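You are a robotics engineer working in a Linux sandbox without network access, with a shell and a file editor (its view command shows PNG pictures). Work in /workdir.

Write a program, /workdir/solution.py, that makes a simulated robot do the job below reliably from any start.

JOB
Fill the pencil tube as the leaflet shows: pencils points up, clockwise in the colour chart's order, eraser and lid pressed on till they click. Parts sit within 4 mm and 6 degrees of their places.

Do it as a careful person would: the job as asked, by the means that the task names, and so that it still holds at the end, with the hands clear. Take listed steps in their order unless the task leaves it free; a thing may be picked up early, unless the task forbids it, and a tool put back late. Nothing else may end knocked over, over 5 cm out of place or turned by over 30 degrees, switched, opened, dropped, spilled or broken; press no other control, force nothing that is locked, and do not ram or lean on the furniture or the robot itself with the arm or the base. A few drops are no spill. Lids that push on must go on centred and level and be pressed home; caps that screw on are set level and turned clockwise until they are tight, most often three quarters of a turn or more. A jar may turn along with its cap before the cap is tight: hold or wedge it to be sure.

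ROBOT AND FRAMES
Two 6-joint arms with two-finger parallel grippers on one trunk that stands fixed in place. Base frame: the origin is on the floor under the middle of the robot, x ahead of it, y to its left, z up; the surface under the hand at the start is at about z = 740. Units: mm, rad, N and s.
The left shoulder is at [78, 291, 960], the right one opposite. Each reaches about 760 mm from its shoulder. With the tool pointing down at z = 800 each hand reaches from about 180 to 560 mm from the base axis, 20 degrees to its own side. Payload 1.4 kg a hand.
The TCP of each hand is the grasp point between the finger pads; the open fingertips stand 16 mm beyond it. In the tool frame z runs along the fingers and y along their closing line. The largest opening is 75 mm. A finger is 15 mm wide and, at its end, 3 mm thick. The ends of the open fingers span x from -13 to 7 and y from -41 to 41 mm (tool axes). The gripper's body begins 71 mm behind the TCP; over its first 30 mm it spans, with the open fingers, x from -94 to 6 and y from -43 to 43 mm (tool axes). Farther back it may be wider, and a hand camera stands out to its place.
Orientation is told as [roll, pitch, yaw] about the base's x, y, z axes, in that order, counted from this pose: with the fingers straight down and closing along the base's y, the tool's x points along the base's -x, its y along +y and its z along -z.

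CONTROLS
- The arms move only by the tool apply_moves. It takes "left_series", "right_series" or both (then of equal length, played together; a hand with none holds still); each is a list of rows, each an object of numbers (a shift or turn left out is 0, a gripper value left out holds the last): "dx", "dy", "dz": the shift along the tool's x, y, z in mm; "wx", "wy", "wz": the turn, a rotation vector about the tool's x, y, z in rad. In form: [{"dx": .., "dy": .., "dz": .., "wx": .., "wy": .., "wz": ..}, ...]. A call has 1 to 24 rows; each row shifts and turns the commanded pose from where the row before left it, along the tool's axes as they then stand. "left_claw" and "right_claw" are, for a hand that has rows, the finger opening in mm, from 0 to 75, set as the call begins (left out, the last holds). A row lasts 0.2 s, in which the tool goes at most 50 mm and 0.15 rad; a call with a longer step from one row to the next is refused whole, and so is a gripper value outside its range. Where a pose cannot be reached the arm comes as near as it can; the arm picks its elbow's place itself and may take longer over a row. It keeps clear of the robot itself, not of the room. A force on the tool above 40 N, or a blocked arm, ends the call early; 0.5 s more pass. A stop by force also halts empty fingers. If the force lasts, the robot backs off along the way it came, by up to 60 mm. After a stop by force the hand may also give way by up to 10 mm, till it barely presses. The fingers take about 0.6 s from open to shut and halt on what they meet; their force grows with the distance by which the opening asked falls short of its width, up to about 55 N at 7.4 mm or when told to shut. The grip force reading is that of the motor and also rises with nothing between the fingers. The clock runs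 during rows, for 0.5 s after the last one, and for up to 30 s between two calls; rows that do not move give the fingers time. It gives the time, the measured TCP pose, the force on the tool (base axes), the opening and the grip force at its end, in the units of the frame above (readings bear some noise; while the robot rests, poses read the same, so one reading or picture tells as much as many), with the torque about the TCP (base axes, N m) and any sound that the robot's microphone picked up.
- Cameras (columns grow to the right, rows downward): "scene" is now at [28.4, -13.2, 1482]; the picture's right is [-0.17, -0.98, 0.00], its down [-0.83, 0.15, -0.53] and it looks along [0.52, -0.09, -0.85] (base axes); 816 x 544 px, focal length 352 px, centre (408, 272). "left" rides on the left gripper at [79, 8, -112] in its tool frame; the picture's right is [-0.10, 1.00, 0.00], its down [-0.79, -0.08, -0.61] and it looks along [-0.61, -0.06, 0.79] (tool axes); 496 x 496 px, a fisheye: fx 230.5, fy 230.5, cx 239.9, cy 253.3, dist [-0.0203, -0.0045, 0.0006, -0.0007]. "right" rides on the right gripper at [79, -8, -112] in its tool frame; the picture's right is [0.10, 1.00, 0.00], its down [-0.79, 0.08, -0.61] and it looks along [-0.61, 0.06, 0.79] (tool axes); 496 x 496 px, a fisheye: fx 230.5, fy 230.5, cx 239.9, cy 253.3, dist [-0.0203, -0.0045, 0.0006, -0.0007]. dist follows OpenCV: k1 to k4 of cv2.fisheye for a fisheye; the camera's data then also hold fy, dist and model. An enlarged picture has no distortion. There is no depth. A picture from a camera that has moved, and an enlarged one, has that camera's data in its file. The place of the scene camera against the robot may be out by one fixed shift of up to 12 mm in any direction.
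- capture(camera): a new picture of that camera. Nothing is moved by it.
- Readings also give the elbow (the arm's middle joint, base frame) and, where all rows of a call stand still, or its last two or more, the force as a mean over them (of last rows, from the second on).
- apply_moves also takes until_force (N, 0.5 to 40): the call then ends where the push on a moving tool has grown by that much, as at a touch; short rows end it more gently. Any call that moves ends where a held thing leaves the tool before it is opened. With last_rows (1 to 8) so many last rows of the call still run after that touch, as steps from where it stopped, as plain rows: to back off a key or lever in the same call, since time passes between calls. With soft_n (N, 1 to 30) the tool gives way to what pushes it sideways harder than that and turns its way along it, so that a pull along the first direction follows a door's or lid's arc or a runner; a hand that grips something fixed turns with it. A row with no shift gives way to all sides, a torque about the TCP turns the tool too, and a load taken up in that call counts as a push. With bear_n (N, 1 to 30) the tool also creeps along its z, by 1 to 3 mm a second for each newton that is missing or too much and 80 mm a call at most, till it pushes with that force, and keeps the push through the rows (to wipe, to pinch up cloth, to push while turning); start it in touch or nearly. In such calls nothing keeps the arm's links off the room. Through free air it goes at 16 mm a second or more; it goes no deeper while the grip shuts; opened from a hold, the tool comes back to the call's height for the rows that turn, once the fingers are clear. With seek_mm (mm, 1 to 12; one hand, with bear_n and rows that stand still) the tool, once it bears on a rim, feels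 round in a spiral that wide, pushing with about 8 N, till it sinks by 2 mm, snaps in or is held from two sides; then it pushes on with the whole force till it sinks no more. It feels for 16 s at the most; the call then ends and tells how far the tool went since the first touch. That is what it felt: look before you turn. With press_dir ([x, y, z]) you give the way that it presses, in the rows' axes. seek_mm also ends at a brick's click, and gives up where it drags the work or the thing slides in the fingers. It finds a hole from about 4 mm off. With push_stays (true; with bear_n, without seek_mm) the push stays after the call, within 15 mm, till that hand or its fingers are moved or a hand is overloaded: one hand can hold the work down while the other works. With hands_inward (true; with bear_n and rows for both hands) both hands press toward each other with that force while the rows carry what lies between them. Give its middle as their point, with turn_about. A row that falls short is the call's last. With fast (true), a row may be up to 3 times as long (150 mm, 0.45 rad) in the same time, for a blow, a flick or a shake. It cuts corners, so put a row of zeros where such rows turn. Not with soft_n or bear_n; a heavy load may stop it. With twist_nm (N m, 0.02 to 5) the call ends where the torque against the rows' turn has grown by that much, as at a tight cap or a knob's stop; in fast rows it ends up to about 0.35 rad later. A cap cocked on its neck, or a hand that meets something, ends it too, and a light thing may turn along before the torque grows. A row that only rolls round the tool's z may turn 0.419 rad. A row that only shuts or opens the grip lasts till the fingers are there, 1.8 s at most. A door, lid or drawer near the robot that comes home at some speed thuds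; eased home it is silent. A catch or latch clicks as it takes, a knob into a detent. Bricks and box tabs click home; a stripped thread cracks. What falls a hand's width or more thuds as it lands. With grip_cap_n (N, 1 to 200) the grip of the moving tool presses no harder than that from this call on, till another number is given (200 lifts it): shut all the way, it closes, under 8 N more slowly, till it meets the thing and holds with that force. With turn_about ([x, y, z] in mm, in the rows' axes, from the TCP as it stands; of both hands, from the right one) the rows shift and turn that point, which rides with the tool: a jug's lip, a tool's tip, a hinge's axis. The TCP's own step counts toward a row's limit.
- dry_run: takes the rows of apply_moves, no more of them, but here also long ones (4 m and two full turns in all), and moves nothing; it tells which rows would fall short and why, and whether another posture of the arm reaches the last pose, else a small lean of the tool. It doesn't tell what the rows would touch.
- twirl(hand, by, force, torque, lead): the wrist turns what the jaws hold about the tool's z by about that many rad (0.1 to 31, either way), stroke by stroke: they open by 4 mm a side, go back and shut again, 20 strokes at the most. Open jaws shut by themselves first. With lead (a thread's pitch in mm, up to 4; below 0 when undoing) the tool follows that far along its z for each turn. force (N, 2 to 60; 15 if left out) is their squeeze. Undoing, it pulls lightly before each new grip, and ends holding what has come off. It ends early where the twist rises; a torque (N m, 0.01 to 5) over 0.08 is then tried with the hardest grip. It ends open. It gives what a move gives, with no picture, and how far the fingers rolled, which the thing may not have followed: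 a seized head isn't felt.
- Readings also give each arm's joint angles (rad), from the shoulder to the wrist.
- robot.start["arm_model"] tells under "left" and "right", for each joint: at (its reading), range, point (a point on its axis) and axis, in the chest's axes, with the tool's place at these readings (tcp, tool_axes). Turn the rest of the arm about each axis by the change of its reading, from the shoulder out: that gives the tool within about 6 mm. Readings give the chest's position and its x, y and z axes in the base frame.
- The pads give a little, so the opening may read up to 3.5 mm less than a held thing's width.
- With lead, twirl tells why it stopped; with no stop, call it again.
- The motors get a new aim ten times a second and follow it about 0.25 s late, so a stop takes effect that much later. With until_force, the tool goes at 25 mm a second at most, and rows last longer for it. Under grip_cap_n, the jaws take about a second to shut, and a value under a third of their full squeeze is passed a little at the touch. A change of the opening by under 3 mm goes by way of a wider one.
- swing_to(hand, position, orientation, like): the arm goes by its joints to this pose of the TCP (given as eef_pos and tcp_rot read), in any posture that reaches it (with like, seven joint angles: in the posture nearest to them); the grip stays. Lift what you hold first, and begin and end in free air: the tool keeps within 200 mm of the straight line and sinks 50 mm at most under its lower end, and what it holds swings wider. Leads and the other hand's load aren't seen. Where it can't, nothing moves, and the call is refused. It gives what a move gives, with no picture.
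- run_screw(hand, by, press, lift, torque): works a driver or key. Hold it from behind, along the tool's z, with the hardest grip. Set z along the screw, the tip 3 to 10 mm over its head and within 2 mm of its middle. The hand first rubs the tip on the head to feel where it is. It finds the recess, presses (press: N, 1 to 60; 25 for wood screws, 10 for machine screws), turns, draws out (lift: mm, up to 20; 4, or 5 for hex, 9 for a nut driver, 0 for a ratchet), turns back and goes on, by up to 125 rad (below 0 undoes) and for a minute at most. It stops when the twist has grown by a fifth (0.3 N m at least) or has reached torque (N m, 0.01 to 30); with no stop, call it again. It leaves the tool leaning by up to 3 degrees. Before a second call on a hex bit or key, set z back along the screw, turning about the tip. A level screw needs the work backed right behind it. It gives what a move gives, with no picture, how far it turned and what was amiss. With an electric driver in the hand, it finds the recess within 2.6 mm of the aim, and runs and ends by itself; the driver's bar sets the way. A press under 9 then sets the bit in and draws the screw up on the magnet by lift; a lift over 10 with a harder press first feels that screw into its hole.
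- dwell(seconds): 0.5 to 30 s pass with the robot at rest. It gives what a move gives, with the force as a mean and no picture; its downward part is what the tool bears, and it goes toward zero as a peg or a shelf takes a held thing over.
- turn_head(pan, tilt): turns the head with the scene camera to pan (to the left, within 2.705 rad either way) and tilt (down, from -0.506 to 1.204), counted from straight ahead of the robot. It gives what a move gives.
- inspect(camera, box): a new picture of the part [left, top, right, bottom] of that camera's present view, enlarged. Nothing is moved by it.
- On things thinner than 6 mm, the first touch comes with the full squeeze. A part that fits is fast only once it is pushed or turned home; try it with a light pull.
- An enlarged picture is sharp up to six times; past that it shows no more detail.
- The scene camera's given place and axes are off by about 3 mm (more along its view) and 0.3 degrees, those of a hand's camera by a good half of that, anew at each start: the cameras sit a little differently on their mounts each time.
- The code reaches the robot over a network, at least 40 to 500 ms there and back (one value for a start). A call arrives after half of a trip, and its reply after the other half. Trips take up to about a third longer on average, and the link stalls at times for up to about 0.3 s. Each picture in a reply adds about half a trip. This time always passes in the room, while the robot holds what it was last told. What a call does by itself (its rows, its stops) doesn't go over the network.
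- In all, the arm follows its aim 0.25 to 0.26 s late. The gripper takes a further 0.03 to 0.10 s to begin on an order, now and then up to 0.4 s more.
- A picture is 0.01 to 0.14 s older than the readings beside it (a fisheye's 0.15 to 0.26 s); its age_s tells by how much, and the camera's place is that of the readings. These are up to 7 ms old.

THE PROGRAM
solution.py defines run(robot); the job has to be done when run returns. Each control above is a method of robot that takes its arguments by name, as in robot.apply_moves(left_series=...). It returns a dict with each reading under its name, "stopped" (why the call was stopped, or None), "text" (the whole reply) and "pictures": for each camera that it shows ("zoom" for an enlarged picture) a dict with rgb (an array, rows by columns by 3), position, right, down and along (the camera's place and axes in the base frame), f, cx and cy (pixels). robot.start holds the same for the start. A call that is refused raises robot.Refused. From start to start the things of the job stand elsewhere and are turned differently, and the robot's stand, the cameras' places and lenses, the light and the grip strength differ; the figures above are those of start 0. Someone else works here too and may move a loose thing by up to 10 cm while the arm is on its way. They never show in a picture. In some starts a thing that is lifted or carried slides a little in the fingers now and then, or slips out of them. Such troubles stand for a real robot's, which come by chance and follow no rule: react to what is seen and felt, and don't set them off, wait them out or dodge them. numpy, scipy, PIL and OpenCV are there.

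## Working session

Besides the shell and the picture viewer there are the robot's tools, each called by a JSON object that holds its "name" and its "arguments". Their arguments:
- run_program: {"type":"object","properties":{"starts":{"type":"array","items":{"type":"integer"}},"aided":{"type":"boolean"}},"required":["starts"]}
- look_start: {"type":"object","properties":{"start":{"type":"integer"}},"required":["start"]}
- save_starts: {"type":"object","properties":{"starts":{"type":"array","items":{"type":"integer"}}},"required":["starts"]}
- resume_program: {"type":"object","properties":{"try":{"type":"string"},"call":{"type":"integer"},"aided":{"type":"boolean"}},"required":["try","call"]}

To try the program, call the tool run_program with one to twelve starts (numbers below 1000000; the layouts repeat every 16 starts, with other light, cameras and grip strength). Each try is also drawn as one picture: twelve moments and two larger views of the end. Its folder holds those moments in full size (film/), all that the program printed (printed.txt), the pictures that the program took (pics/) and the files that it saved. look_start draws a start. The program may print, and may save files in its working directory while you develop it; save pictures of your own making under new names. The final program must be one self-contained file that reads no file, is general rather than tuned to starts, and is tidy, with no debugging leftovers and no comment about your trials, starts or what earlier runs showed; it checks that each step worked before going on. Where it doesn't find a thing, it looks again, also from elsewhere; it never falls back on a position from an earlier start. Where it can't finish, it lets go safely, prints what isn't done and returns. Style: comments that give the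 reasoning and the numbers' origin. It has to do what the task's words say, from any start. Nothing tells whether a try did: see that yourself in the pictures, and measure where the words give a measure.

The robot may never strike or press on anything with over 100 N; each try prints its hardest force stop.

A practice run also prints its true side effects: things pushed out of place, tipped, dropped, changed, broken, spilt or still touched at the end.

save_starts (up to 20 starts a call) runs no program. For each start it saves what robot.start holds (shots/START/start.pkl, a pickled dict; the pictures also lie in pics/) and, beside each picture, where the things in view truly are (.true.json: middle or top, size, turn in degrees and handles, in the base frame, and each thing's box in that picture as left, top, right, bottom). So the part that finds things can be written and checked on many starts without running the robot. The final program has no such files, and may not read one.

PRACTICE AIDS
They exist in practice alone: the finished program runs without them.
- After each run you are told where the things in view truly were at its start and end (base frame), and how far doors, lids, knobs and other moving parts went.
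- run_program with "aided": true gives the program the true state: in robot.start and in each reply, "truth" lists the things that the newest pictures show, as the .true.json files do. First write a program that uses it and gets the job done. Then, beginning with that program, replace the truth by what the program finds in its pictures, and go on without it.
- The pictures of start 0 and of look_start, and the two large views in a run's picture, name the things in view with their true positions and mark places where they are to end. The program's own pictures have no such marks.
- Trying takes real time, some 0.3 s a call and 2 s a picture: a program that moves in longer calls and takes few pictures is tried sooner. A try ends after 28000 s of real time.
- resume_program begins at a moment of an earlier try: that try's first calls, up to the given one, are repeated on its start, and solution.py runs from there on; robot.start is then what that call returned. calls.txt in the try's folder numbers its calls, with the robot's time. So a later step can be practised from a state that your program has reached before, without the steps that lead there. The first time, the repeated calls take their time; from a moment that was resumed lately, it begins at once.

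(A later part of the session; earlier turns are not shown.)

```bash
cd /workdir/runs; seg(){ awk -v a=$2 -v b=$3 '$1+0>=a && $1+0<=b' $1/log.txt | cut -c1-165; }; seg 024_start55 494 552 | grep -v ' s[lr] [128]\.[05] '; seg 024_start53 858 890
```

```text
496 LOOK right f933 teal:q0.96/23 d0.8 insert:hid tube:hid | [ 15.4 -12.5 191.2] lean [ 1 -2] sd [2.3 1.5 1.9] T[ 0 -4 -1]
497 LOOK right f578 teal:q1.00/28 d1.1 insert:hid tube:hid | [ 15.7 -13.  190.4] lean [-1  0] sd [2.7 2.5 2.7] T[-1 -4  0]
498 LOOK scene f1886 teal:q0.97/38 d1.4 insert:q0.80/29 d0.1 tube:q0.88/116 d0.1 | [ 14.9 -12.8 191.3] lean [ 1 -1] sd [2.3 0.9 2. ] T[-1 -3 -1]
504 LOOK right f423 teal:hid insert:q0.81/48 d0.2 tube:q0.83/69 d1.5 | [ 15.1 -11.3  94.2] lean [4 6] sd [0.8 1.4 1.7] T[ 1 -4  0]
506 == insert 0.5717007432534469
507 LOOK right f422 teal:hid insert:q0.79/51 d0.4 tube:q0.80/74 d1.4 | [ 14.9 -12.4  88.6] lean [6 3] sd [1.1 1.9 1.7] T[-1 -4  1]
508 LOOK scene f1886 teal:q1.00/19 d1.8 insert:q0.91/28 d0.1 tube:q0.87/116 d0.1 | [ 13.8 -11.4  89.6] lean [8 2] sd [0.6 0.6 1.2] T[ 1 -4  0]
509  sr 0.6 -0.2 1.3 -7.3 > 0.4 -1.0 -1.2 r -0 0 46 
510  sr 0.6 0.4 -1.0 -1.2 > -0.6 1.1 -1.1 r 5 1 51 
511  sr 0.6 -0.6 1.1 -1.1 > -0.2 1.5 -1.3 r 3 0 55 
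512  sr 0.6 -0.2 1.5 -1.3 > -0.3 -0.1 -1.0 r 1 1 48 
512 == sink 0.5717007432534469
513  sr 0.6 -0.4 -0.1 -4.0 > 0.9 -1.5 -1.1 r -3 -6 38 F -3 0 0 push 0 z 80.4 
514  sr 0.6 0.9 -1.6 -4.7 > -1.9 -1.0 -2.3 r 1 7 35 F 2 -0 3 push 0 z 78.1 
515  sr 0.6 -1.9 -1.0 -3.7 > -1.7 -1.3 -3.3 r 2 7 32 F 1 -0 3 push 0 z 77.6 
516  sr 0.6 -1.7 -1.3 -2.0 > -0.8 -0.8 -1.5 r -0 0 43 F 0 -1 3 push 2 z 77.1 
517 LOOK right f426 teal:hid insert:q0.78/47 d0.3 tube:q0.80/83 d0.2 | [ 15.8 -11.1  77.3] lean [-1  3] sd [1.4 2.2 1.5] T[ 1 -3  0]
518  sr 0.6 -0.4 -0.7 -2.0 > -1.6 -0.8 -1.0 r -2 5 49 F -3 -0 6 push 5 z 76.3 
519  sr 0.6 -1.6 -0.8 -2.0 > -2.2 -0.8 -1.3 r -2 5 47 F -5 1 5 push 5 z 75.6 
520  sr 0.6 -2.2 -0.8 -2.0 > 13.7 3.1 23.1 r 17 -65 46 F 4 0 1 push 5 z 50.4 
521 LOOK right f482 teal:hid insert:q0.76/47 d0.1 tube:q0.81/112 d1.5 | [ 8.3 -0.6 50.5] lean [ 28 -63] sd [1.9 3.  1.6] T[ 5 -2 -1]
522  sr 0.6 9.3 4.5 -3.0 > 7.2 2.3 4.5 r 2 -22 68 F 5 -1 1 push 0 z 42.9 
522 == release
524 LOOK scene f1886 teal:hid insert:q0.66/28 d0.3 tube:q0.90/115 d0.3 | [10.8 -3.7 42.7] lean [  0 -20] sd [3.4 5.3 2.4] T[ 4 -1 -2]
524 PRINT teal: the teal has missed its hole
524 == recover
525 CLAW right (0, 20) w6.1 grip 21.9 F[ 3.4 -0.6  0.5] 
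531 TRAVEL right t=854.4 to [ 247.8 -540.5 1050.6] room 0.74 w6.1 
533 LOOK scene f1880 holder:q0.87/94 d0.1  T[ 0 -3  0]
534 == fit teal
534 == approach 0.7249240831410122
535 TRAVEL right t=862.4 to [ 567.4 -235.1 1111.2] room 0.56 w6.1 
536 LOOK right f220 teal:q0.99/52 d11.2 | [ 26.7 -16.3 206.6] lean [-52  38] sd [2.5 3.4 2.1] T[ 0 -4 -1]
537 LOOK scene f1880 teal:q0.91/35 d1.4 insert:q0.82/23 d0.1 tube:q0.88/115 d0.3 | [ 25.5 -16.9 207. ] lean [-50  38] sd [1.9 0.9 1.6] T[ 0 -3 -1]
539 LOOK right f406 teal:q0.95/22 d0.3 insert:hid tube:hid | [ 14.5  -9.1 191.4] lean [-1 -7] sd [2.  1.4 1.8] T[ 0 -2 -1]
540 LOOK right f363 teal:q0.96/28 d1.9 insert:hid tube:hid | [ 15.4 -10.  190.1] lean [-8 -2] sd [2.4 2.4 2.6] T[-1 -3  1]
541 LOOK scene f1880 teal:q1.00/38 d1.0 insert:q0.85/22 d0.4 tube:q0.84/115 d0.1 | [ 14.1  -9.5 190.8] lean [-3  0] sd [2.1 1.  1.7] T[-1 -3  0]
546 LOOK right f407 teal:hid insert:q0.78/47 d0.3 tube:q0.73/84 d1.7 | [ 15.5 -11.1  95.5] lean [-4  3] sd [0.7 1.1 1.4] T[ 1 -4 -1]
547 == insert 0.7249240831410122
548 LOOK right f411 teal:hid insert:q0.82/48 d0.2 tube:q0.81/99 d0.4 | [ 15.3 -10.9  86.8] lean [-3  2] sd [1.  1.7 1.5] T[ 0 -4  0]
549 LOOK scene f1880 teal:q0.91/22 d1.1 insert:q0.66/39 d0.1 tube:q0.84/115 d0.1 | [ 14.5 -10.3  87.4] lean [-2  1] sd [0.5 0.5 1.1] T[ 1 -3 -1]
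550  sr 0.6 0.6 0.4 -5.1 > -0.3 -1.0 -5.1 r -3 9 -48 
551  sr 0.6 -0.3 -1.0 -5.1 > -0.4 -0.2 -1.9 r 2 6 -56 
551 == sink 0.7249240831410122
552  sr 0.6 -0.4 -0.2 -4.0 > -0.8 -0.1 -3.2 r 2 6 -55 F -0 0 2 push 0 z 83.4 
858  sr 0.6 -0.8 -0.1 -5.7 > -1.7 -0.6 0.4 r -2 2 8 F 4 0 2 push 0 z 73.8  [stops so far: 1, the hardest at 40 N]
859  sr 0.6 -1.7 -0.5 -9.0 > -1.8 -0.2 -0.4 r -2 8 11 F 4 1 2 push 0 z 65.2  [stops so far: 1, the hardest at 40 N]
860  sr 0.6 -1.8 -0.1 -8.1 > -1.7 -0.7 -0.1 r -3 3 12 F -0 -0 2 push 0 z 57.3  [stops so far: 1, the hardest at 40 N]
861 LOOK right f938 brown:hid insert:q0.75/28 d0.2 tube:q0.91/100 d1.2 | [-17.9  -2.4  57.2] lean [-5  2] sd [1.2 2.1 1. ] T[ 2  3 -2]
862  sr 0.6 -2.4 -0.3 -4.0 > -2.3 0.0 -0.9 r -0 4 -1 F 0 -0 4 push 0 z 54.1  [stops so far: 1, the hardest at 40 N]
863  sr 0.6 -2.3 0.0 -3.0 > -1.5 -0.4 -1.8 r 1 5 -12 F 0 0 3 push 0 z 52.8  [stops so far: 1, the hardest at 40 N]
864  sr 0.6 -1.5 -0.4 -2.0 > -1.6 -0.8 -0.9 r 1 3 -11 F -1 1 3 push 0 z 51.7  [stops so far: 1, the hardest at 40 N]
865  sr 0.6 -1.6 -0.8 -2.0 > -1.3 -0.7 -1.4 r 1 3 -13 F 1 0 3 push 0 z 51.1  [stops so far: 1, the hardest at 40 N]
866  sr 0.6 -1.3 -0.7 -2.0 > -1.4 -0.2 -1.9 r 1 3 -11 F -0 -0 3 push 0 z 51.0  [stops so far: 1, the hardest at 40 N]
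867  sr 0.6 -1.4 -0.2 -2.0 > 0.6 -0.5 4.2 r 6 -15 -12 F -0 1 2 push 2 z 44.8  [stops so far: 1, the hardest at 40 N]
867 == release
869 LOOK scene f2253 brown:q0.39/15 d3.3 insert:q0.81/23 d0.2 tube:q0.95/111 d0.2 | [-18.4   0.4  44.8] lean [  8 -15] sd [2.9 4.7 1.9] T[ 3  3 -2]
870 LOOK right f595 brown:hid insert:q0.86/26 d0.1 tube:q0.91/103 d0.8 | [-18.6  -0.7  44.7] lean [  7 -15] sd [4.5 7.7 2.9] T[ 3  4 -2]
871 LOOK scene f2253 brown:q0.99/18 d0.3 insert:q0.89/22 d0.2 tube:q0.95/111 d0.1 | [-18.7  -0.6  44.6] lean [  5 -12] sd [1.3 0.5 2.9] T[ 3  4 -2]
872 CLAW right (19,) w19.3 grip 0.0 F[ 0.5 -1.2  0.1]  [stops so far: 1, the hardest at 40 N]
873  sr 8.0 -9.3 -8.5 21.3 > -1.6 -1.2 -2.4 r -2 5 2  [stops so far: 1, the hardest at 40 N]
874  sr 8.0 -10.9 -9.7 18.9 > 0.2 -1.1 0.7 r -0 3 -1  [stops so far: 1, the hardest at 40 N]
875 LOOK right f343 brown:q0.70/52 d10.6 insert:q0.72/22 d1.7 | [-19.3  -0.9  12.7] lean [ -7 -10] sd [0.6 0.7 1.3] T[  2   6 -11]
876 TRAVEL right t=1182.9 to [ 240.6 -546.9 1050.7] room 0.74 w19.3  [stops so far: 1, the hardest at 40 N]
879 LOOK scene f2253 brown:q0.50/44 d1.2 insert:q0.99/30 d0.1 | [-19.2  -1.1  11.4] lean [  1 -18] sd [0.5 0.5 0.7] T[  1   5 -10]
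879 PRINT brown: the brown does not sit home
879 == recover
880 LOOK scene f2262 holder:q0.78/96 d0.1  T[3 3 0]
881 == fit brown
882 LOOK scene f2253 brown:q0.56/44 d0.3 | [-19.   -1.3  11.5] lean [  1 -18] sd [0.7 0.6 0.7] T[  1   5 -10]
882 == take brown 19
883 TRAVEL right t=1193.8 to [ 348.6 -187.9  980. ] room 0.85 w19.3  [stops so far: 1, the hardest at 40 N]
884 LOOK right f579 brown:q0.79/52 d1.5 | [-19.   -1.5  11.7] lean [  1 -17] sd [0.7 0.6 0.7] T[  1   5 -10]
885  sr 2.5 13.4 8.7 -37.0 > 0.2 0.9 -0.0 r -1 4 1  [stops so far: 1, the hardest at 40 N]
886 LOOK right f513 brown:q0.74/51 d1.3 | [-19.   -1.5  11.7] lean [  1 -16] sd [0.7 0.6 0.7] T[  1   5 -10]
887  sr 1.8 7.8 4.8 -23.7 > 0.5 -0.5 -0.8 r -10 -1 -6  [stops so far: 1, the hardest at 40 N]
888 LOOK right f461 brown:q0.63/50 d0.9 | [-19.   -1.6  11.6] lean [  1 -16] sd [0.7 0.6 0.6] T[  1   5 -10]
889 CLAW right (0, 20) w6.3 grip 48.5 F[-0.7 -1.2  2.1]  [stops so far: 1, the hardest at 40 N]
889 == insert 0.5410949875862645
890 LOOK right f898 brown:hid insert:q0.89/22 d0.2 tube:q0.87/104 d1.5 | [-18.5  -1.9  10.8] lean [  1 -15] sd [3.6 4.2 1.8] T[ 0  2 -9]
```

```bash
cd /workdir/dev; wc -l parts/*.py; cat parts/0_head.py parts/1_arm.py
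```

```text
  113 parts/0_head.py
  144 parts/1_arm.py
  133 parts/2_shapes.py
  214 parts/3_picture.py
  259 parts/4_world.py
  223 parts/5_rig.py
  200 parts/6_find.py
  579 parts/7_job.py
 1865 total
"""Fill the pencil tube as the leaflet shows.

Order of work: tube into the holder, insert into the tube, eraser onto the insert's pin,
ten pencils points up and clockwise in the chart's order, lid on.

The fits leave about a millimetre of play, while the arms' readings are off by several
millimetres and degrees. So one Kalman filter (World) holds the errors of the cameras and
arms together with the poses of all parts, and every picture corrects it by fitting the
parts' known outlines to the picture's edges. The arms (Arm) are steered joint by joint
against their friction. Job holds the steps and their checks.

Units: mm, rad, N, s. Poses are 4 x 4 matrices; a twist is a shift and a rotation vector.
"""
import itertools
from collections import namedtuple
from contextlib import suppress
from functools import cached_property, partial

import cv2
import numpy as np
from scipy.ndimage import binary_erosion, gaussian_filter1d
from scipy.optimize import linear_sum_assignment
from scipy.spatial import ConvexHull
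from scipy.spatial.transform import Rotation

X, Y, Z = np.eye(3)
ZERO = np.zeros(3)
TABLE = 740.0  # height of the table top, from the task; it defines the estimate's heights


class Setback(Exception):
    """A step did not work; the step is tried again from its beginning."""


# ------------------------------------------------------------------ rigid motions

def unit(v):
    return v / (np.linalg.norm(v, axis=-1, keepdims=True) + 1e-12)


def frame(shift=ZERO, turn=ZERO):
    """The pose with this position and this rotation vector."""
    pose = np.eye(4)
    pose[:3, :3] = cv2.Rodrigues(np.asarray(turn, float))[0]
    pose[:3, 3] = shift
    return pose


def from_axes(origin, x, y, z):
    return np.vstack([np.column_stack([x, y, z, origin]), [0, 0, 0, 1]])


def from_twist(twist):
    return frame(twist[:3], twist[3:])


def twist_of(pose):
    return np.concatenate([pose[:3, 3], cv2.Rodrigues(pose[:3, :3])[0].ravel()])


def inverse(pose):
    back = np.eye(4)
    back[:3, :3] = pose[:3, :3].T
    back[:3, 3] = -pose[:3, 3] @ pose[:3, :3]
    return back


def carry(pose, points):
    """Points given in a pose's axes, told in the axes that the pose is given in."""
    return points @ pose[:3, :3].T + pose[:3, 3]


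def shifted(pose, shift):
    moved = pose.copy()
    moved[:3, 3] += shift
    return moved


def adjoint(pose):
    """Maps a small twist in a pose's own axes to the same motion in the outer axes."""
    matrix = np.zeros((6, 6))
    matrix[:3, :3] = matrix[3:, 3:] = pose[:3, :3]
    matrix[:3, 3:] = np.cross(pose[:3, 3], pose[:3, :3].T).T
    return matrix


def along(origin, axis, across=Z):
    """A pose whose z runs along axis and whose y lies as near to across as it can."""
    x = unit(np.cross(across, axis))
    return from_axes(origin, x, np.cross(axis, x), axis)


def hand_pose(position, heading, tilt):
    """The tool with a level closing line, leaning by tilt from straight down toward heading."""
    return frame(position, Z * heading) @ frame(turn=Y * (np.pi - tilt))


def stands(pose):
    return pose[2, 2] > 0.7


def bearing(v):
    return np.arctan2(v[1], v[0])


def wrap(angle):
    return (angle + np.pi) % (2 * np.pi) - np.pi


def circle(radius, height, count):
    angles = 2 * np.pi * np.arange(count) / count
    return np.column_stack([radius * np.cos(angles), radius * np.sin(angles), np.full(count, height)])


# ------------------------------------------------------------------ the arms

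# Joint axes, the links after them and the ranges, as robot.start["arm_model"] tells them.
# The last link ends at the TCP. Angles count as for the right arm; the left is its mirror.
AXES = np.array([Z, Y, Y, Y, X, Z])
LINKS = np.array([[20, 0, 0], [0, 0, 264], [-60, 0, 245], [0, 0, 74], [0, 0, 0], [44, 0, 166.3]])
LOWER = np.array([-2.583, -1.536, 0.3, -1.536, -1.536, -2.059])
UPPER = np.array([3.019, 2.059, 3.054, 1.536, 1.536, 2.059])

# A joint moves only once its aim is this far ahead (rad, measured in small steps).
FRICTION = np.array([0.006, 0.022, 0.016, 0.018, 0.010, 0.009])
# Torque per radian of aim beyond that (N m, measured by pressing on the table).
STIFFNESS = np.array([70.0, 65.0, 75.0, 13.0, 11.0, 10.0])
# The soft wrist joints trail the others by about 0.09 s, which is this part of a row.
WRIST_LEAD = np.array([0, 0, 0, 0.45, 0.45, 0.45])


class Hull:
    """A convex piece of the robot: its faces for lines of sight, its skin for clearances."""

    def __init__(self, corners):
        corners = np.array(corners, float)
        faces = np.unique(ConvexHull(corners).equations.round(4), axis=0)
        self.faces = np.resize(faces, (12, 4))  # repeated to one length, so that hulls stack
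        halves = [(a + b) / 2 for a, b in itertools.combinations(corners, 2)]
        self.skin = np.unique(np.vstack([corners, halves]), axis=0)


def block(*ranges):
    return Hull(list(itertools.product(*ranges)))


# Pieces by the link that carries them (6 is the tool), from the task's figures and pictures.
PIECES = [(1, block((-33, 33), (-35, 35), (-30, 290))),
          (2, block((-88, 28), (-34, 34), (-28, 70))),
          (2, block((-86, -34), (-27, 27), (70, 272))),
          (3, block((-70, 30), (-32, 32), (0, 102))),
          (6, block((-74, -14), (-30, 30), (-166, -95))),
          (6, block((-94, 6), (-46, 46), (-101, -70))),
          (6, block((-22, 75), (-12, 12), (-134, -120))),
          (6, block((70, 102), (-21, 21), (-137, -106)))]
# A finger is a wedge: (x, thickness, z) of its corners, with the pad's face at y = 0.
FINGER = [(6.5, 3, 16), (-7.5, 3, 16), (10, 25, -69), (-89, 12, -69)]
FINGERS = {side: Hull([(x, side * y, z) for x, thick, z in FINGER for y in (0, thick)])
           for side in (1, -1)}
HAND = np.vstack([hull.skin for link, hull in PIECES if link == 6])
# The robot keeps its hands out of these blocks (found with dry_run): beam, chest and shoulders.
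TRUNK = [block((-200, 160), (-440, 440), (0, 850)), block((-200, 125), (-385, 385), (850, 1040))]


def chain(q):
    """Poses of the six links and of the tool, seen from the shoulder."""
    poses, pose, link = [], np.eye(4), ZERO
    for axis, angle, next_link in zip(AXES, q, LINKS):
        pose = pose @ frame(link, axis * angle)
        poses.append(pose)
        link = next_link
    return poses + [pose @ frame(link)]


def joints_for(pose):
    """Joint angles (elbow up) for a tool pose seen from the shoulder; None if too far."""
    wrist = carry(pose, -LINKS[5])
    swivel = bearing(wrist)
    rest = frame(turn=-Z * swivel) @ pose
    sway, pitch = -np.arcsin(np.clip(rest[1, 2], -1, 1)), np.arctan2(rest[0, 2], rest[2, 2])
    roll = bearing((frame(turn=-X * sway) @ frame(turn=-Y * pitch) @ rest)[:, 0])
    out = np.hypot(*wrist[:2]) - LINKS[0, 0] - LINKS[3, 2] * np.sin(pitch)
    up = wrist[2] - LINKS[3, 2] * np.cos(pitch)
    upper, fore = LINKS[1, 2], np.linalg.norm(LINKS[2])
    cosine = (out ** 2 + up ** 2 - upper ** 2 - fore ** 2) / (2 * upper * fore)
    if abs(cosine) > 1:
        return None
    bend = np.arccos(cosine)
    shoulder = np.arctan2(out, up) - np.arctan2(fore * np.sin(bend), upper + fore * cosine)
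    elbow = bend + np.arctan2(-LINKS[2, 0], LINKS[2, 2])
    return np.array([swivel, shoulder, elbow, wrap(pitch - shoulder - elbow), sway, roll])


def room_left(q):
    """How far the joint that is nearest to an end of its range can still turn."""
    return -1.0 if q is None else min((q - LOWER).min(), (UPPER - q).min())


class Arm:
    """What is read from one arm and what it was told."""

    def __init__(self, side, reply):
        self.side = side
        self.outward = 1 if side == "left" else -1
        self.shoulder = frame([60, 300 * self.outward, 960])
        self.read(reply)
        self.aim = self.q.copy()
        self.last_way = np.zeros(6)  # the way each joint last moved
        self.opening = self.width
        self.slack = {1: FRICTION.copy(), -1: FRICTION.copy()}  # learnt anew as the arm moves
        self.holds, self.parked = None, False

    def read(self, reply):
        roll, pitch, yaw = reply[self.side + "_tcp_rot"]
        pose = (frame(reply[self.side + "_eef_pos"], Z * yaw) @ frame(turn=Y * pitch)
                @ frame(turn=X * roll) @ frame(turn=Y * np.pi))
        self.q = joints_for(inverse(self.shoulder) @ pose)
        self.posture = list(reply[self.side + "_joint angles"])
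        self.width = reply[self.side + "_width"]
        self.force = np.array(reply[self.side + "_force"])

    def trunk_gap(self, q):
        """How far the hand is from the trunk at these readings."""
        hand = carry(self.shoulder @ chain(q)[-1], HAND)
        return min((hand @ hull.faces[:, :3].T + hull.faces[:, 3]).max(1).min() for hull in TRUNK)

    def rows_through(self, aims):
        """Rows of apply_moves that take the commanded pose through these joint angles."""
        poses = [chain(q)[-1] for q in [self.aim] + list(aims)]
        return [dict(zip(("dx", "dy", "dz", "wx", "wy", "wz"), twist_of(inverse(a) @ b).tolist()))
                for a, b in zip(poses, poses[1:])]

    def ahead(self, step):
        """How far the aim has to lead each joint for it to move the way of step."""
        return np.where(step > 0, self.slack[1], -self.slack[-1])

    def learn(self, step):
        """After a free move, the aim's lead on each moved joint is its friction there."""
        for way, slack in self.slack.items():
            moved = step * way > 0
            lead = np.clip(way * (self.aim - self.q), 0.1 * FRICTION, 2.2 * FRICTION)
            slack[moved] += 0.7 * (lead - slack)[moved]


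def between(a, b, stride, swing=0.125):
    """Even steps in the joints from a to b, in which the tool goes stride and turns swing at most."""
    count = 1
    while True:
        path = np.linspace(a, b, count + 1)
        poses = [chain(q)[-1] for q in path]
        steps = np.array([twist_of(inverse(p) @ r) for p, r in zip(poses, poses[1:])])
        excess = max(np.linalg.norm(steps[:, :3], axis=1).max() / stride,
                     np.linalg.norm(steps[:, 3:], axis=1).max() / swing)
        if excess <= 1:
            return list(path[1:])
        count = int(np.ceil(count * excess))
```

```bash
cd /workdir/dev; cat parts/2_shapes.py parts/3_picture.py
```

```text
# ------------------------------------------------------------------ the parts

Outline = namedtuple("Outline", "points tangents outward spins")
SMOOTH, LINE = 0, 1  # a profile's corner shows only against the background, or always


class Shape:
    """A part that is round about its z axis, with z = 0 at its foot.

    profiles: runs of (radius, height, SMOOTH or LINE), outward along the underside, then up
    shells:   (inner radius, outer radius, foot, top) of what is solid and cannot be seen through
    clear:    further shells, which can be seen through
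    paints:   (colour, points that show this colour from any side)
    marks:    circles (middle, radius) off the axis, which tell how the part is turned
    loose_edge: by how much the true outline may be wider or narrower all round
    pitch:    the distance between the points on long flanks
    """

    def __init__(self, profiles, shells, paints, clear=(), marks=(), loose_edge=0.03, pitch=12):
        self.profiles = [np.array(profile, float) for profile in profiles]
        self.shells = np.array(shells, float)
        self.paints = [(colour, np.array(points, float)) for colour, points in paints]
        self.marks, self.loose_edge, self.pitch = marks, loose_edge, pitch
        self.solids = np.array([*shells, *clear], float)
        self.radius, self.height = self.solids[:, 1].max(), self.solids[:, 3].max()
        self.skin = np.vstack([circle(outer, z, int(outer / 2) + 3) for _, outer, foot, top in self.solids
                               for z in np.linspace(foot, top, int((top - foot) // 15) + 2)])

    def outline(self, eye):
        """Points on the lines that the part shows to an eye at this place, hidden or not."""
        rows = [row for profile in self.profiles for row in self.profile_lines(profile, eye)]
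        for middle, radius in self.marks:
            if unit(eye - middle)[2] > 0.15:  # edge on, any straight line would pass for them
                rows += [(middle + radius * out, np.cross(Z, out), ZERO, middle) for out in circle(1, 0, 8)]
        return Outline(*np.array(rows).transpose(1, 0, 2))

    def profile_lines(self, profile, eye):
        toward, distance = unit(eye * [1, 1, 0]), np.hypot(*eye[:2])
        sideways = np.cross(Z, toward)
        corners = profile[:, :2]
        normals = unit(np.diff(corners, axis=0)[:, ::-1] * [1, -1])
        # A band of the surface faces the eye where slope * cos(angle from the eye's side) > least.
        slope = normals[:, 0] * distance
        least = normals[:, 0] * corners[:-1, 0] - normals[:, 1] * (eye[2] - corners[:-1, 1])
        for k in np.flatnonzero(abs(least) < slope):  # bands that turn away: straight flanks
            cosine, run = least[k] / slope[k], corners[k + 1] - corners[k]
            length = np.linalg.norm(run)
            count = int(min(length / 1.5, 4 + length / self.pitch))
            for side in (1, -1):
                out = toward * cosine + sideways * side * np.sqrt(1 - cosine ** 2)
                for r, z in corners[k] + run * (np.arange(count)[:, None] + 0.5) / max(count, 1):
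                    yield (out * r + Z * z, unit(out * run[0] + Z * run[1]),
                           out * normals[k, 0] + Z * normals[k, 1], ZERO)
        for k, (r, z, kind) in enumerate(profile[1:-1]):  # corners: arcs, with more points on wide ones
            count = 2 * int(4 * np.sqrt(r))
            angles = 2 * np.pi * (np.arange(count) + 0.5) / count
            before, after = slope[k:k + 2, None] * np.cos(angles) > least[k:k + 2, None]
            brink, normal = before != after, unit(normals[k] + normals[k + 1])
            outs = np.outer(np.cos(angles), toward) + np.outer(np.sin(angles), sideways)
            rounds = np.outer(np.cos(angles), sideways) - np.outer(np.sin(angles), toward)
            for i in np.flatnonzero(brink | (before & (kind == LINE))):
                yield outs[i] * r + Z * z, rounds[i], (outs[i] * normal[0] + Z * normal[1]) * brink[i], ZERO

    def hides(self, points, eye, margin):
        """Which points (own axes) lie behind the part, grown by margin, as seen from eye."""
        inner, outer, foot, top = (self.shells + margin * np.array([-1, 1, -1, 1])).T[:, :, None]
        ray = eye - points
        rise = np.where(abs(ray[:, 2]) < 1e-6, 1e-6, ray[:, 2])
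        first, last = np.sort(np.clip([(foot - points[:, 2]) / rise, (top - points[:, 2]) / rise], 0, 1), axis=0)
        nearest = -(points[:, :2] * ray[:, :2]).sum(1) / ((ray[:, :2] ** 2).sum(1) + 1e-9)
        at_first, at_last, at_nearest = (np.linalg.norm(points[:, :2] + t[..., None] * ray[:, :2], axis=-1)
                                         for t in (first, last, np.clip(nearest, first, last)))
        return ((last > first) & (at_nearest < outer) & (np.maximum(at_first, at_last) > inner)).any(0)

    def distance(self, points):
        """The least distance of points (own axes) from the part, taken as solid."""
        _, outer, foot, top = self.solids.T[:, :, None]
        beside = np.hypot(points[:, 0], points[:, 1]) - outer
        beyond = np.maximum(foot - points[:, 2], points[:, 2] - top)
        return np.hypot(np.maximum(beside, 0), np.maximum(beyond, 0)).min()


def on_axis(*heights):
    return [(0, 0, z) for z in heights]


# Colours as red, green and blue over those of the table's wood in the same camera, which
# takes out the light and the camera's cast. All sizes were measured in enlarged pictures.
COLOURS = {"red": (0.9, 0.31, 0.34), "orange": (1.1, 0.69, 0.31), "yellow": (1.12, 1.1, 0.27),
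           "green": (0.31, 0.85, 0.51), "teal": (0.21, 0.9, 1.18), "blue": (0.27, 0.47, 1.35),
           "purple": (0.54, 0.39, 1.1), "pink": (1.1, 0.73, 1.24), "brown": (0.52, 0.4, 0.34),
           "black": (0.23, 0.27, 0.31), "stone": (0.64, 0.8, 1.05), "card": (0.98, 0.65, 0.26),
           "ivory": (0.97, 1.09, 1.3), "rubber": (0.59, 1.05, 1.02), "cedar": (1.05, 1.05, 1.03),
           "wood": (1.0, 1.0, 1.0)}
# Clockwise from above, as the colour chart prints them and as steps 5 to 7 of the leaflet list them.
PENCILS = ("red", "orange", "yellow", "green", "teal", "blue", "purple", "pink", "brown", "black")
STANDING = (0.8, 0.72, 0.63)  # an upright pencil gets less light, and more of it from the wood
HOLES = circle(18.6, 79.8, 10)  # the holes' mouths in the insert, anticlockwise

SHAPES = {
    "holder": Shape([[(0, 0, SMOOTH), (57.5, 0, SMOOTH), (57.5, 26.1, SMOOTH), (56.3, 28.9, SMOOTH),
                      (53.5, 30, SMOOTH), (30.7, 30, LINE), (29.9, 27, SMOOTH), (29.9, 9.4, LINE),
                      (0, 9.4, SMOOTH)]],
                    [(30.7, 57.5, 0, 27), (30.7, 55, 27, 30)], [("stone", circle(44, 30, 12))]),
    "tube": Shape([[(0, 0, SMOOTH), (28.6, 0, SMOOTH), (28.6, 62.6, LINE), (28.6, 65.6, LINE),
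                    (28.6, 68, SMOOTH), (27.0, 68, SMOOTH), (27.0, 88, SMOOTH), (25.6, 88, LINE),
                    (25.6, 2, SMOOTH)]],
                  [(25.6, 28.6, 0, 68), (25.6, 27.0, 68, 88), (0, 25.6, 0, 2)],
                  [("card", circle(26.6, 80, 12))]),
    "insert": Shape([[(0, 0, SMOOTH), (24.8, 0, SMOOTH), (24.8, 79.8, LINE), (6.05, 79.8, SMOOTH),
                      (6.05, 104, SMOOTH), (2.6, 104, SMOOTH), (2.6, 111, SMOOTH), (1.6, 112, SMOOTH),
                      (0, 112, SMOOTH)]],
                    [(0, 24.8, 0, 79.8), (0, 6.05, 79.8, 104), (0, 2.6, 104, 112)],
                    [("ivory", on_axis(10, 20, 30, 40, 85, 92, 99))],
                    marks=[(hole, 5.55) for hole in HOLES]),
    "eraser": Shape([[(0, 0, SMOOTH), (7.7, 0, SMOOTH), (8.5, 0.8, SMOOTH), (8.5, 21.5, SMOOTH),
                      (7.8, 23.3, SMOOTH), (6.0, 24, SMOOTH), (0, 24, SMOOTH)]],
                    [(0, 8.5, 0, 22), (0, 7, 22, 24)], [("rubber", on_axis(2, 7, 12, 17, 22))]),
    "lid": Shape([[(27.3, 0.4, SMOOTH), (29.2, 0.4, SMOOTH), (29.2, 5.3, LINE), (29.2, 6, SMOOTH)],
                  [(29.3, 113, SMOOTH), (29.3, 114, LINE), (29.3, 122, SMOOTH), (25.4, 122, LINE),
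                   (25.4, 120, SMOOTH)]],
                 [(27.3, 29.2, 0.4, 5.3), (25.4, 29.3, 114, 122)], [("card", circle(27.3, 120, 12))],
                 clear=[(27.3, 29.3, 5.3, 114)]),
}
# A pencil is six-sided, 7 mm over the flats and 8 over the corners, so its flanks are loose.
SHAPES.update({
    name: Shape([[(0, 0, SMOOTH), (2.8, 0, SMOOTH), (3.7, 0.9, SMOOTH), (3.7, 156.8, LINE),
                  (0.4, 175, SMOOTH), (0, 175, SMOOTH)]],
                [(0, 3.8, 0, 157), (0, 0.5, 157, 175)],
                [(name, on_axis(*np.linspace(4, 148, 25))), ("cedar", on_axis(162, 166))],
                loose_edge=0.25, pitch=7) for name in PENCILS})


# ------------------------------------------------------------------ pictures

DIRECTIONS = 8  # edge directions that are told apart in the coarse search


def colour_features(tint):
    """Hue and brightness of colours, scaled so that shading moves them by about 1."""
    total = tint.sum(-1, keepdims=True) + 0.05
    return np.concatenate([tint / total / 0.07, np.log(total) / 0.6], axis=-1)


class Picture:
    """One picture, with its lens and the maps that the outline search reads."""

    def __init__(self, camera, data, wood=None):
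        self.camera = camera
        self.pose = from_axes(data["position"], data["right"], data["down"], data["along"])
        self.pose = from_twist(twist_of(self.pose))  # the axes come rounded: square them up
        self.focal, self.centre = data["f"], np.array([data["cx"], data["cy"]])
        self.fisheye = data["dist"] if data.get("model") == "fisheye" else None
        self.rgb = data["rgb"].astype(np.float32)
        self.size = np.array(self.rgb.shape[1::-1])
        self.wood = self.wood_colour() if wood is None else wood
        self.likenesses = {}

    def project(self, points):
        """Pixels of points given in the camera's axes."""
        across, depth = points[..., :2], np.maximum(points[..., 2:], 1)
        if self.fisheye is None:
            return across * (self.focal / depth) + self.centre
        radius = np.linalg.norm(across, axis=-1, keepdims=True) + 1e-9
        angle = np.arctan2(radius, depth)
        bent = angle * np.polyval([*self.fisheye[::-1], 1], angle ** 2)
        return across * (self.focal * bent / radius) + self.centre

    def cells(self, points):
        """Columns and rows of the pixels nearest to points given in the camera's axes."""
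        pixels = np.moveaxis(self.project(points), -1, 0)
        return [np.clip(values + 0.5, 0, size - 1).astype(int) for values, size in zip(pixels, self.size)]

    def like(self, colour, points):
        """0 to 1 for points in the camera's axes: how like this colour the picture is there."""
        x, y = self.cells(points)
        return self.likeness(colour)[y, x] / 255

    def share(self, pencil, points):
        """The share of points (camera's axes) whose colour is nearer to this pencil's than to any other's."""
        x, y = self.cells(points)
        chart = colour_features(np.array([COLOURS[name] for name in PENCILS]) * STANDING)
        nearest = np.linalg.norm(self.features[y, x][:, None] - chart, axis=-1).argmin(1)
        return np.mean(nearest == PENCILS.index(pencil))

    def shows(self, points, border=4):
        """Which points (camera's axes) fall into the picture; a fisheye ends 61 degrees out."""
        pixels = self.project(points)
        inside = ((pixels > border) & (pixels < self.size - 1 - border)).all(-1)
        return inside & (unit(points)[..., 2] > np.cos(np.radians(61)))

    def sample(self, pixels):
        return cv2.remap(self.rgb, pixels.astype(np.float32), None, cv2.INTER_LINEAR,
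                         borderMode=cv2.BORDER_REPLICATE)

    def wood_colour(self):
        """The usual colour among the warm, moderately saturated spots of the table in view."""
        spots = carry(inverse(self.pose), table_grid(10))
        colours = self.sample(self.project(spots[self.shows(spots)])[None])[0] + 1
        steps = -np.diff(np.log(colours), axis=1)
        return np.median(colours[((steps > 0.1) & (steps < 0.65)).all(1)], axis=0)

    @cached_property
    def features(self):
        return colour_features(cv2.GaussianBlur(self.rgb, (0, 0), 0.6) / self.wood)

    def likeness(self, colour):
        """Map of how like this colour the pixels are, 0 to 255."""
        if colour not in self.likenesses:
            gap = self.features - colour_features(np.float32(COLOURS[colour]))
            self.likenesses[colour] = (255 * np.exp(-0.5 * np.einsum("ijk,ijk->ij", gap, gap))).astype(np.uint8)
        return self.likenesses[colour]

    @cached_property
    def edge_maps(self):
        """For each direction, a map of how clearly an edge runs that way, 0 to 255."""
        smooth = cv2.GaussianBlur(self.rgb, (0, 0), 0.8)
        dx, dy = (cv2.Sobel(smooth, -1, *order, scale=1 / 8) for order in ((1, 0), (0, 1)))
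        xx, yy, xy = (np.einsum("ijk,ijk->ij", a, b) for a, b in ((dx, dx), (dy, dy), (dx, dy)))
        scale = 1 / (xx + yy + self.faint ** 2)
        plus, cross = (xx - yy) * scale, 2 * xy * scale  # the gradient's doubled angle
        doubled = 2 * np.pi * np.arange(DIRECTIONS) / DIRECTIONS
        return [cv2.addWeighted(plus, 400 * np.cos(a), cross, 400 * np.sin(a), -145, dtype=cv2.CV_8U)
                for a in doubled]

    @property
    def faint(self):
        """The gradient (levels per pixel) that the wood's grain and the noise reach."""
        return 0.018 * self.wood.mean()

    def edges_near(self, pixels, normals, reach):
        """For each pixel the offset along its normal to the likeliest edge, and its clearness."""
        offsets = np.arange(-np.ceil(reach) - 2, np.ceil(reach) + 2.1, 0.5)
        line = pixels[:, None] + offsets[:, None] * normals[:, None]
        tangents = (normals[:, ::-1] * [1, -1])[:, None]
        strip = np.mean([self.sample(line + k * tangents) for k in (-1.5, 0, 1.5)], axis=0)
        slope = 2 * np.linalg.norm(gaussian_filter1d(strip, 1.4, axis=1, order=1), axis=2)
        before, here, after = slope[:, :-2], slope[:, 1:-1], slope[:, 2:]
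        peak = (here >= before) & (here > after) & (abs(offsets[1:-1]) <= reach)
        best = np.argmax(peak * here * np.exp(-(offsets[1:-1] / reach) ** 2), axis=1)
        peak, before, here, after = (a[np.arange(len(best)), best] for a in (peak, before, here, after))
        between_samples = 0.25 * (before - after) / np.minimum(before - 2 * here + after, -1e-6)
        return ((offsets[1:-1][best] + between_samples) * peak,
                peak * here ** 2 / (here ** 2 + self.faint ** 2))


def table_grid(step):
    """Spots on the table wherever an arm could work, out to 780 mm from a shoulder."""
    x, y = np.meshgrid(np.arange(230, 800, step), np.arange(-720, 560, step))
    spots = np.column_stack([x.ravel(), y.ravel(), np.full(x.size, TABLE)])
    return spots[np.hypot(spots[:, 0] - 60, abs(spots[:, 1]) - 300) < 780]


def point_motions(outline):
    """How each outline point moves with a twist of its part; turning a round part moves none."""
    motions = np.zeros((len(outline.points), 3, 6))
    motions[:, :, :3] = np.eye(3)
    for k, (axis, arms) in enumerate(zip((X, Y, Z), (outline.points, outline.points, outline.spins))):
        motions[:, :, 3 + k] = np.cross(axis, arms)
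    return motions


def in_picture(picture, pose, outline):
    """Pixels and unit normals of an outline, and the normal shifts per twist and per swelling."""
    points = carry(pose, outline.points)
    pixels = picture.project(points)
    per_mm = np.stack([picture.project(points + 0.1 * axis) - pixels for axis in pose[:3, :3].T], axis=-1) / 0.1
    normals = unit(np.einsum("nij,nj->ni", per_mm, outline.tangents))[:, ::-1] * [1, -1]
    across = np.einsum("ni,nij->nj", normals, per_mm)
    swelling = np.sign((across * outline.outward).sum(1)) * np.linalg.norm(across, axis=1)
    return pixels, normals, np.einsum("nj,njk->nk", across, point_motions(outline)), swelling


def pencil_foot(picture, pose, seen):
    """Where a pencil's own colour ends: pixels per twist and pixels missing. None if it is not plain.

    The flanks fit as well at any length, and the foot's outline is lost among other edges.
    """
    eye, heights = inverse(pose)[:3, 3], np.arange(-40, 60, 0.5)
    aside = unit(np.cross(Z, eye))
    lines = np.outer(heights, Z) + np.outer((-2, 0, 2, -6.5, 6.5), aside)[:, None]  # three on it, two beside
    # What comes within 7 mm of the axis, as the insert under the foot does, hides none of the pencil.
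    plain = np.all([seen(line + 7 * unit(eye)) for line in lines[:3]], axis=0)
    plain = binary_erosion(plain, iterations=6)
    body = plain & (heights > 10)
    if body.sum() < 16:
        return None
    colours = colour_features(picture.sample(picture.project(carry(pose, lines))) / picture.wood)
    own = np.median(colours[:3, body], axis=1, keepdims=True)
    # Along a pencil the colour strays by 0.6 at most; what lies beyond it differs by 1.2 or more.
    votes = np.clip(2 - np.median(np.linalg.norm(colours[:3] - own, axis=-1), axis=0) / 0.45, -1, 1)
    alike = np.linalg.norm(colours[3:] - own[1], axis=-1).max(0) < 0.9  # a ground of the same colour
    sums = np.cumsum(votes * plain * ~(alike & (votes > 0)))
    if np.ptp(heights[sums < sums.min() + 5]) > 12:
        return None
    expected = 0.4 - 2.4 * abs(eye[2]) / np.hypot(*eye[:2])  # seen aslant, the rim reaches past the axis
    slope = in_picture(picture, pose, Outline(*np.array([[Z * expected], [aside], [ZERO], [ZERO]])))[2][0]
    return slope, slope[2] * (heights[sums.argmin()] - expected)


class Template:
    """A part's outline and paint at one pose, to be scored at many poses near it."""

    def __init__(self, picture, pose, outline, paints):
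        _, normals, self.shifts, _ = in_picture(picture, pose, outline)
        direction = np.round(np.arctan2(normals[:, 1], normals[:, 0]) * DIRECTIONS / np.pi) % DIRECTIONS
        self.picture = picture
        self.maps = picture.edge_maps + [picture.likeness(colour) for colour, _ in paints]
        self.layers = np.concatenate([direction] + [np.full(len(spots), DIRECTIONS + k)
                                                    for k, (_, spots) in enumerate(paints)]).astype(int)
        points = np.vstack([outline.points] + [spots for _, spots in paints])
        painted = self.layers >= DIRECTIONS
        self.weights = np.where(painted, 0.3 / max(painted.sum(), 1), 0.7 / len(normals)) / 255
        spins = np.vstack([outline.spins, np.zeros((painted.sum(), 3))])
        self.points = carry(pose, points)
        self.motions = pose[:3, :3] @ point_motions(Outline(points, None, None, spins))

    def scores(self, twists, leeway):
        """0 to 1 for each twist, letting every point miss by up to leeway pixels."""
        moved = self.points + (twists @ self.motions.reshape(-1, 6).T).reshape(len(twists), -1, 3)
        x, y = self.picture.cells(moved)
        left, top = max(x.min() - leeway, 0), max(y.min() - leeway, 0)
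        window = np.s_[top:y.max() + leeway + 1, left:x.max() + leeway + 1]
        brush = np.ones((2 * leeway + 1,) * 2, np.uint8)
        maps = np.array([cv2.dilate(layer[window], brush) for layer in self.maps])
        return maps[self.layers, y - top, x - left] @ self.weights

    def search(self, covariance, count=1500):
        """The best twist within a covariance: a swarm of trials, drawn ever closer together."""
        random = np.random.default_rng(0)
        root = np.linalg.cholesky(covariance)
        modes = root @ np.linalg.svd(self.shifts @ root, full_matrices=False)[2].T
        sweep = np.percentile(abs(self.shifts @ modes), 95, axis=0) + 1e-9  # pixels per sigma
        leeway = 1
        while np.prod(np.maximum(2.5 * sweep / leeway, 1)) > count:
            leeway = int(leeway * 1.3) + 1
        count = int(np.clip(20 * np.prod(np.maximum(2.5 * sweep / leeway, 1)), 200, count))
        trials = 1.4 * random.standard_normal((count, len(sweep)))
        while True:
            merit = self.scores(trials @ modes.T, leeway) - 0.004 * (trials ** 2).sum(1)
            best = trials[np.argsort(-merit)[:count // 12]]
            if leeway == 0:
                return modes @ best[0]
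            scatter = np.minimum(0.6 * leeway / sweep, 0.5) * random.standard_normal((11, *best.shape))
            trials, leeway = np.vstack([best, *(best + scatter)]), leeway // 2
```

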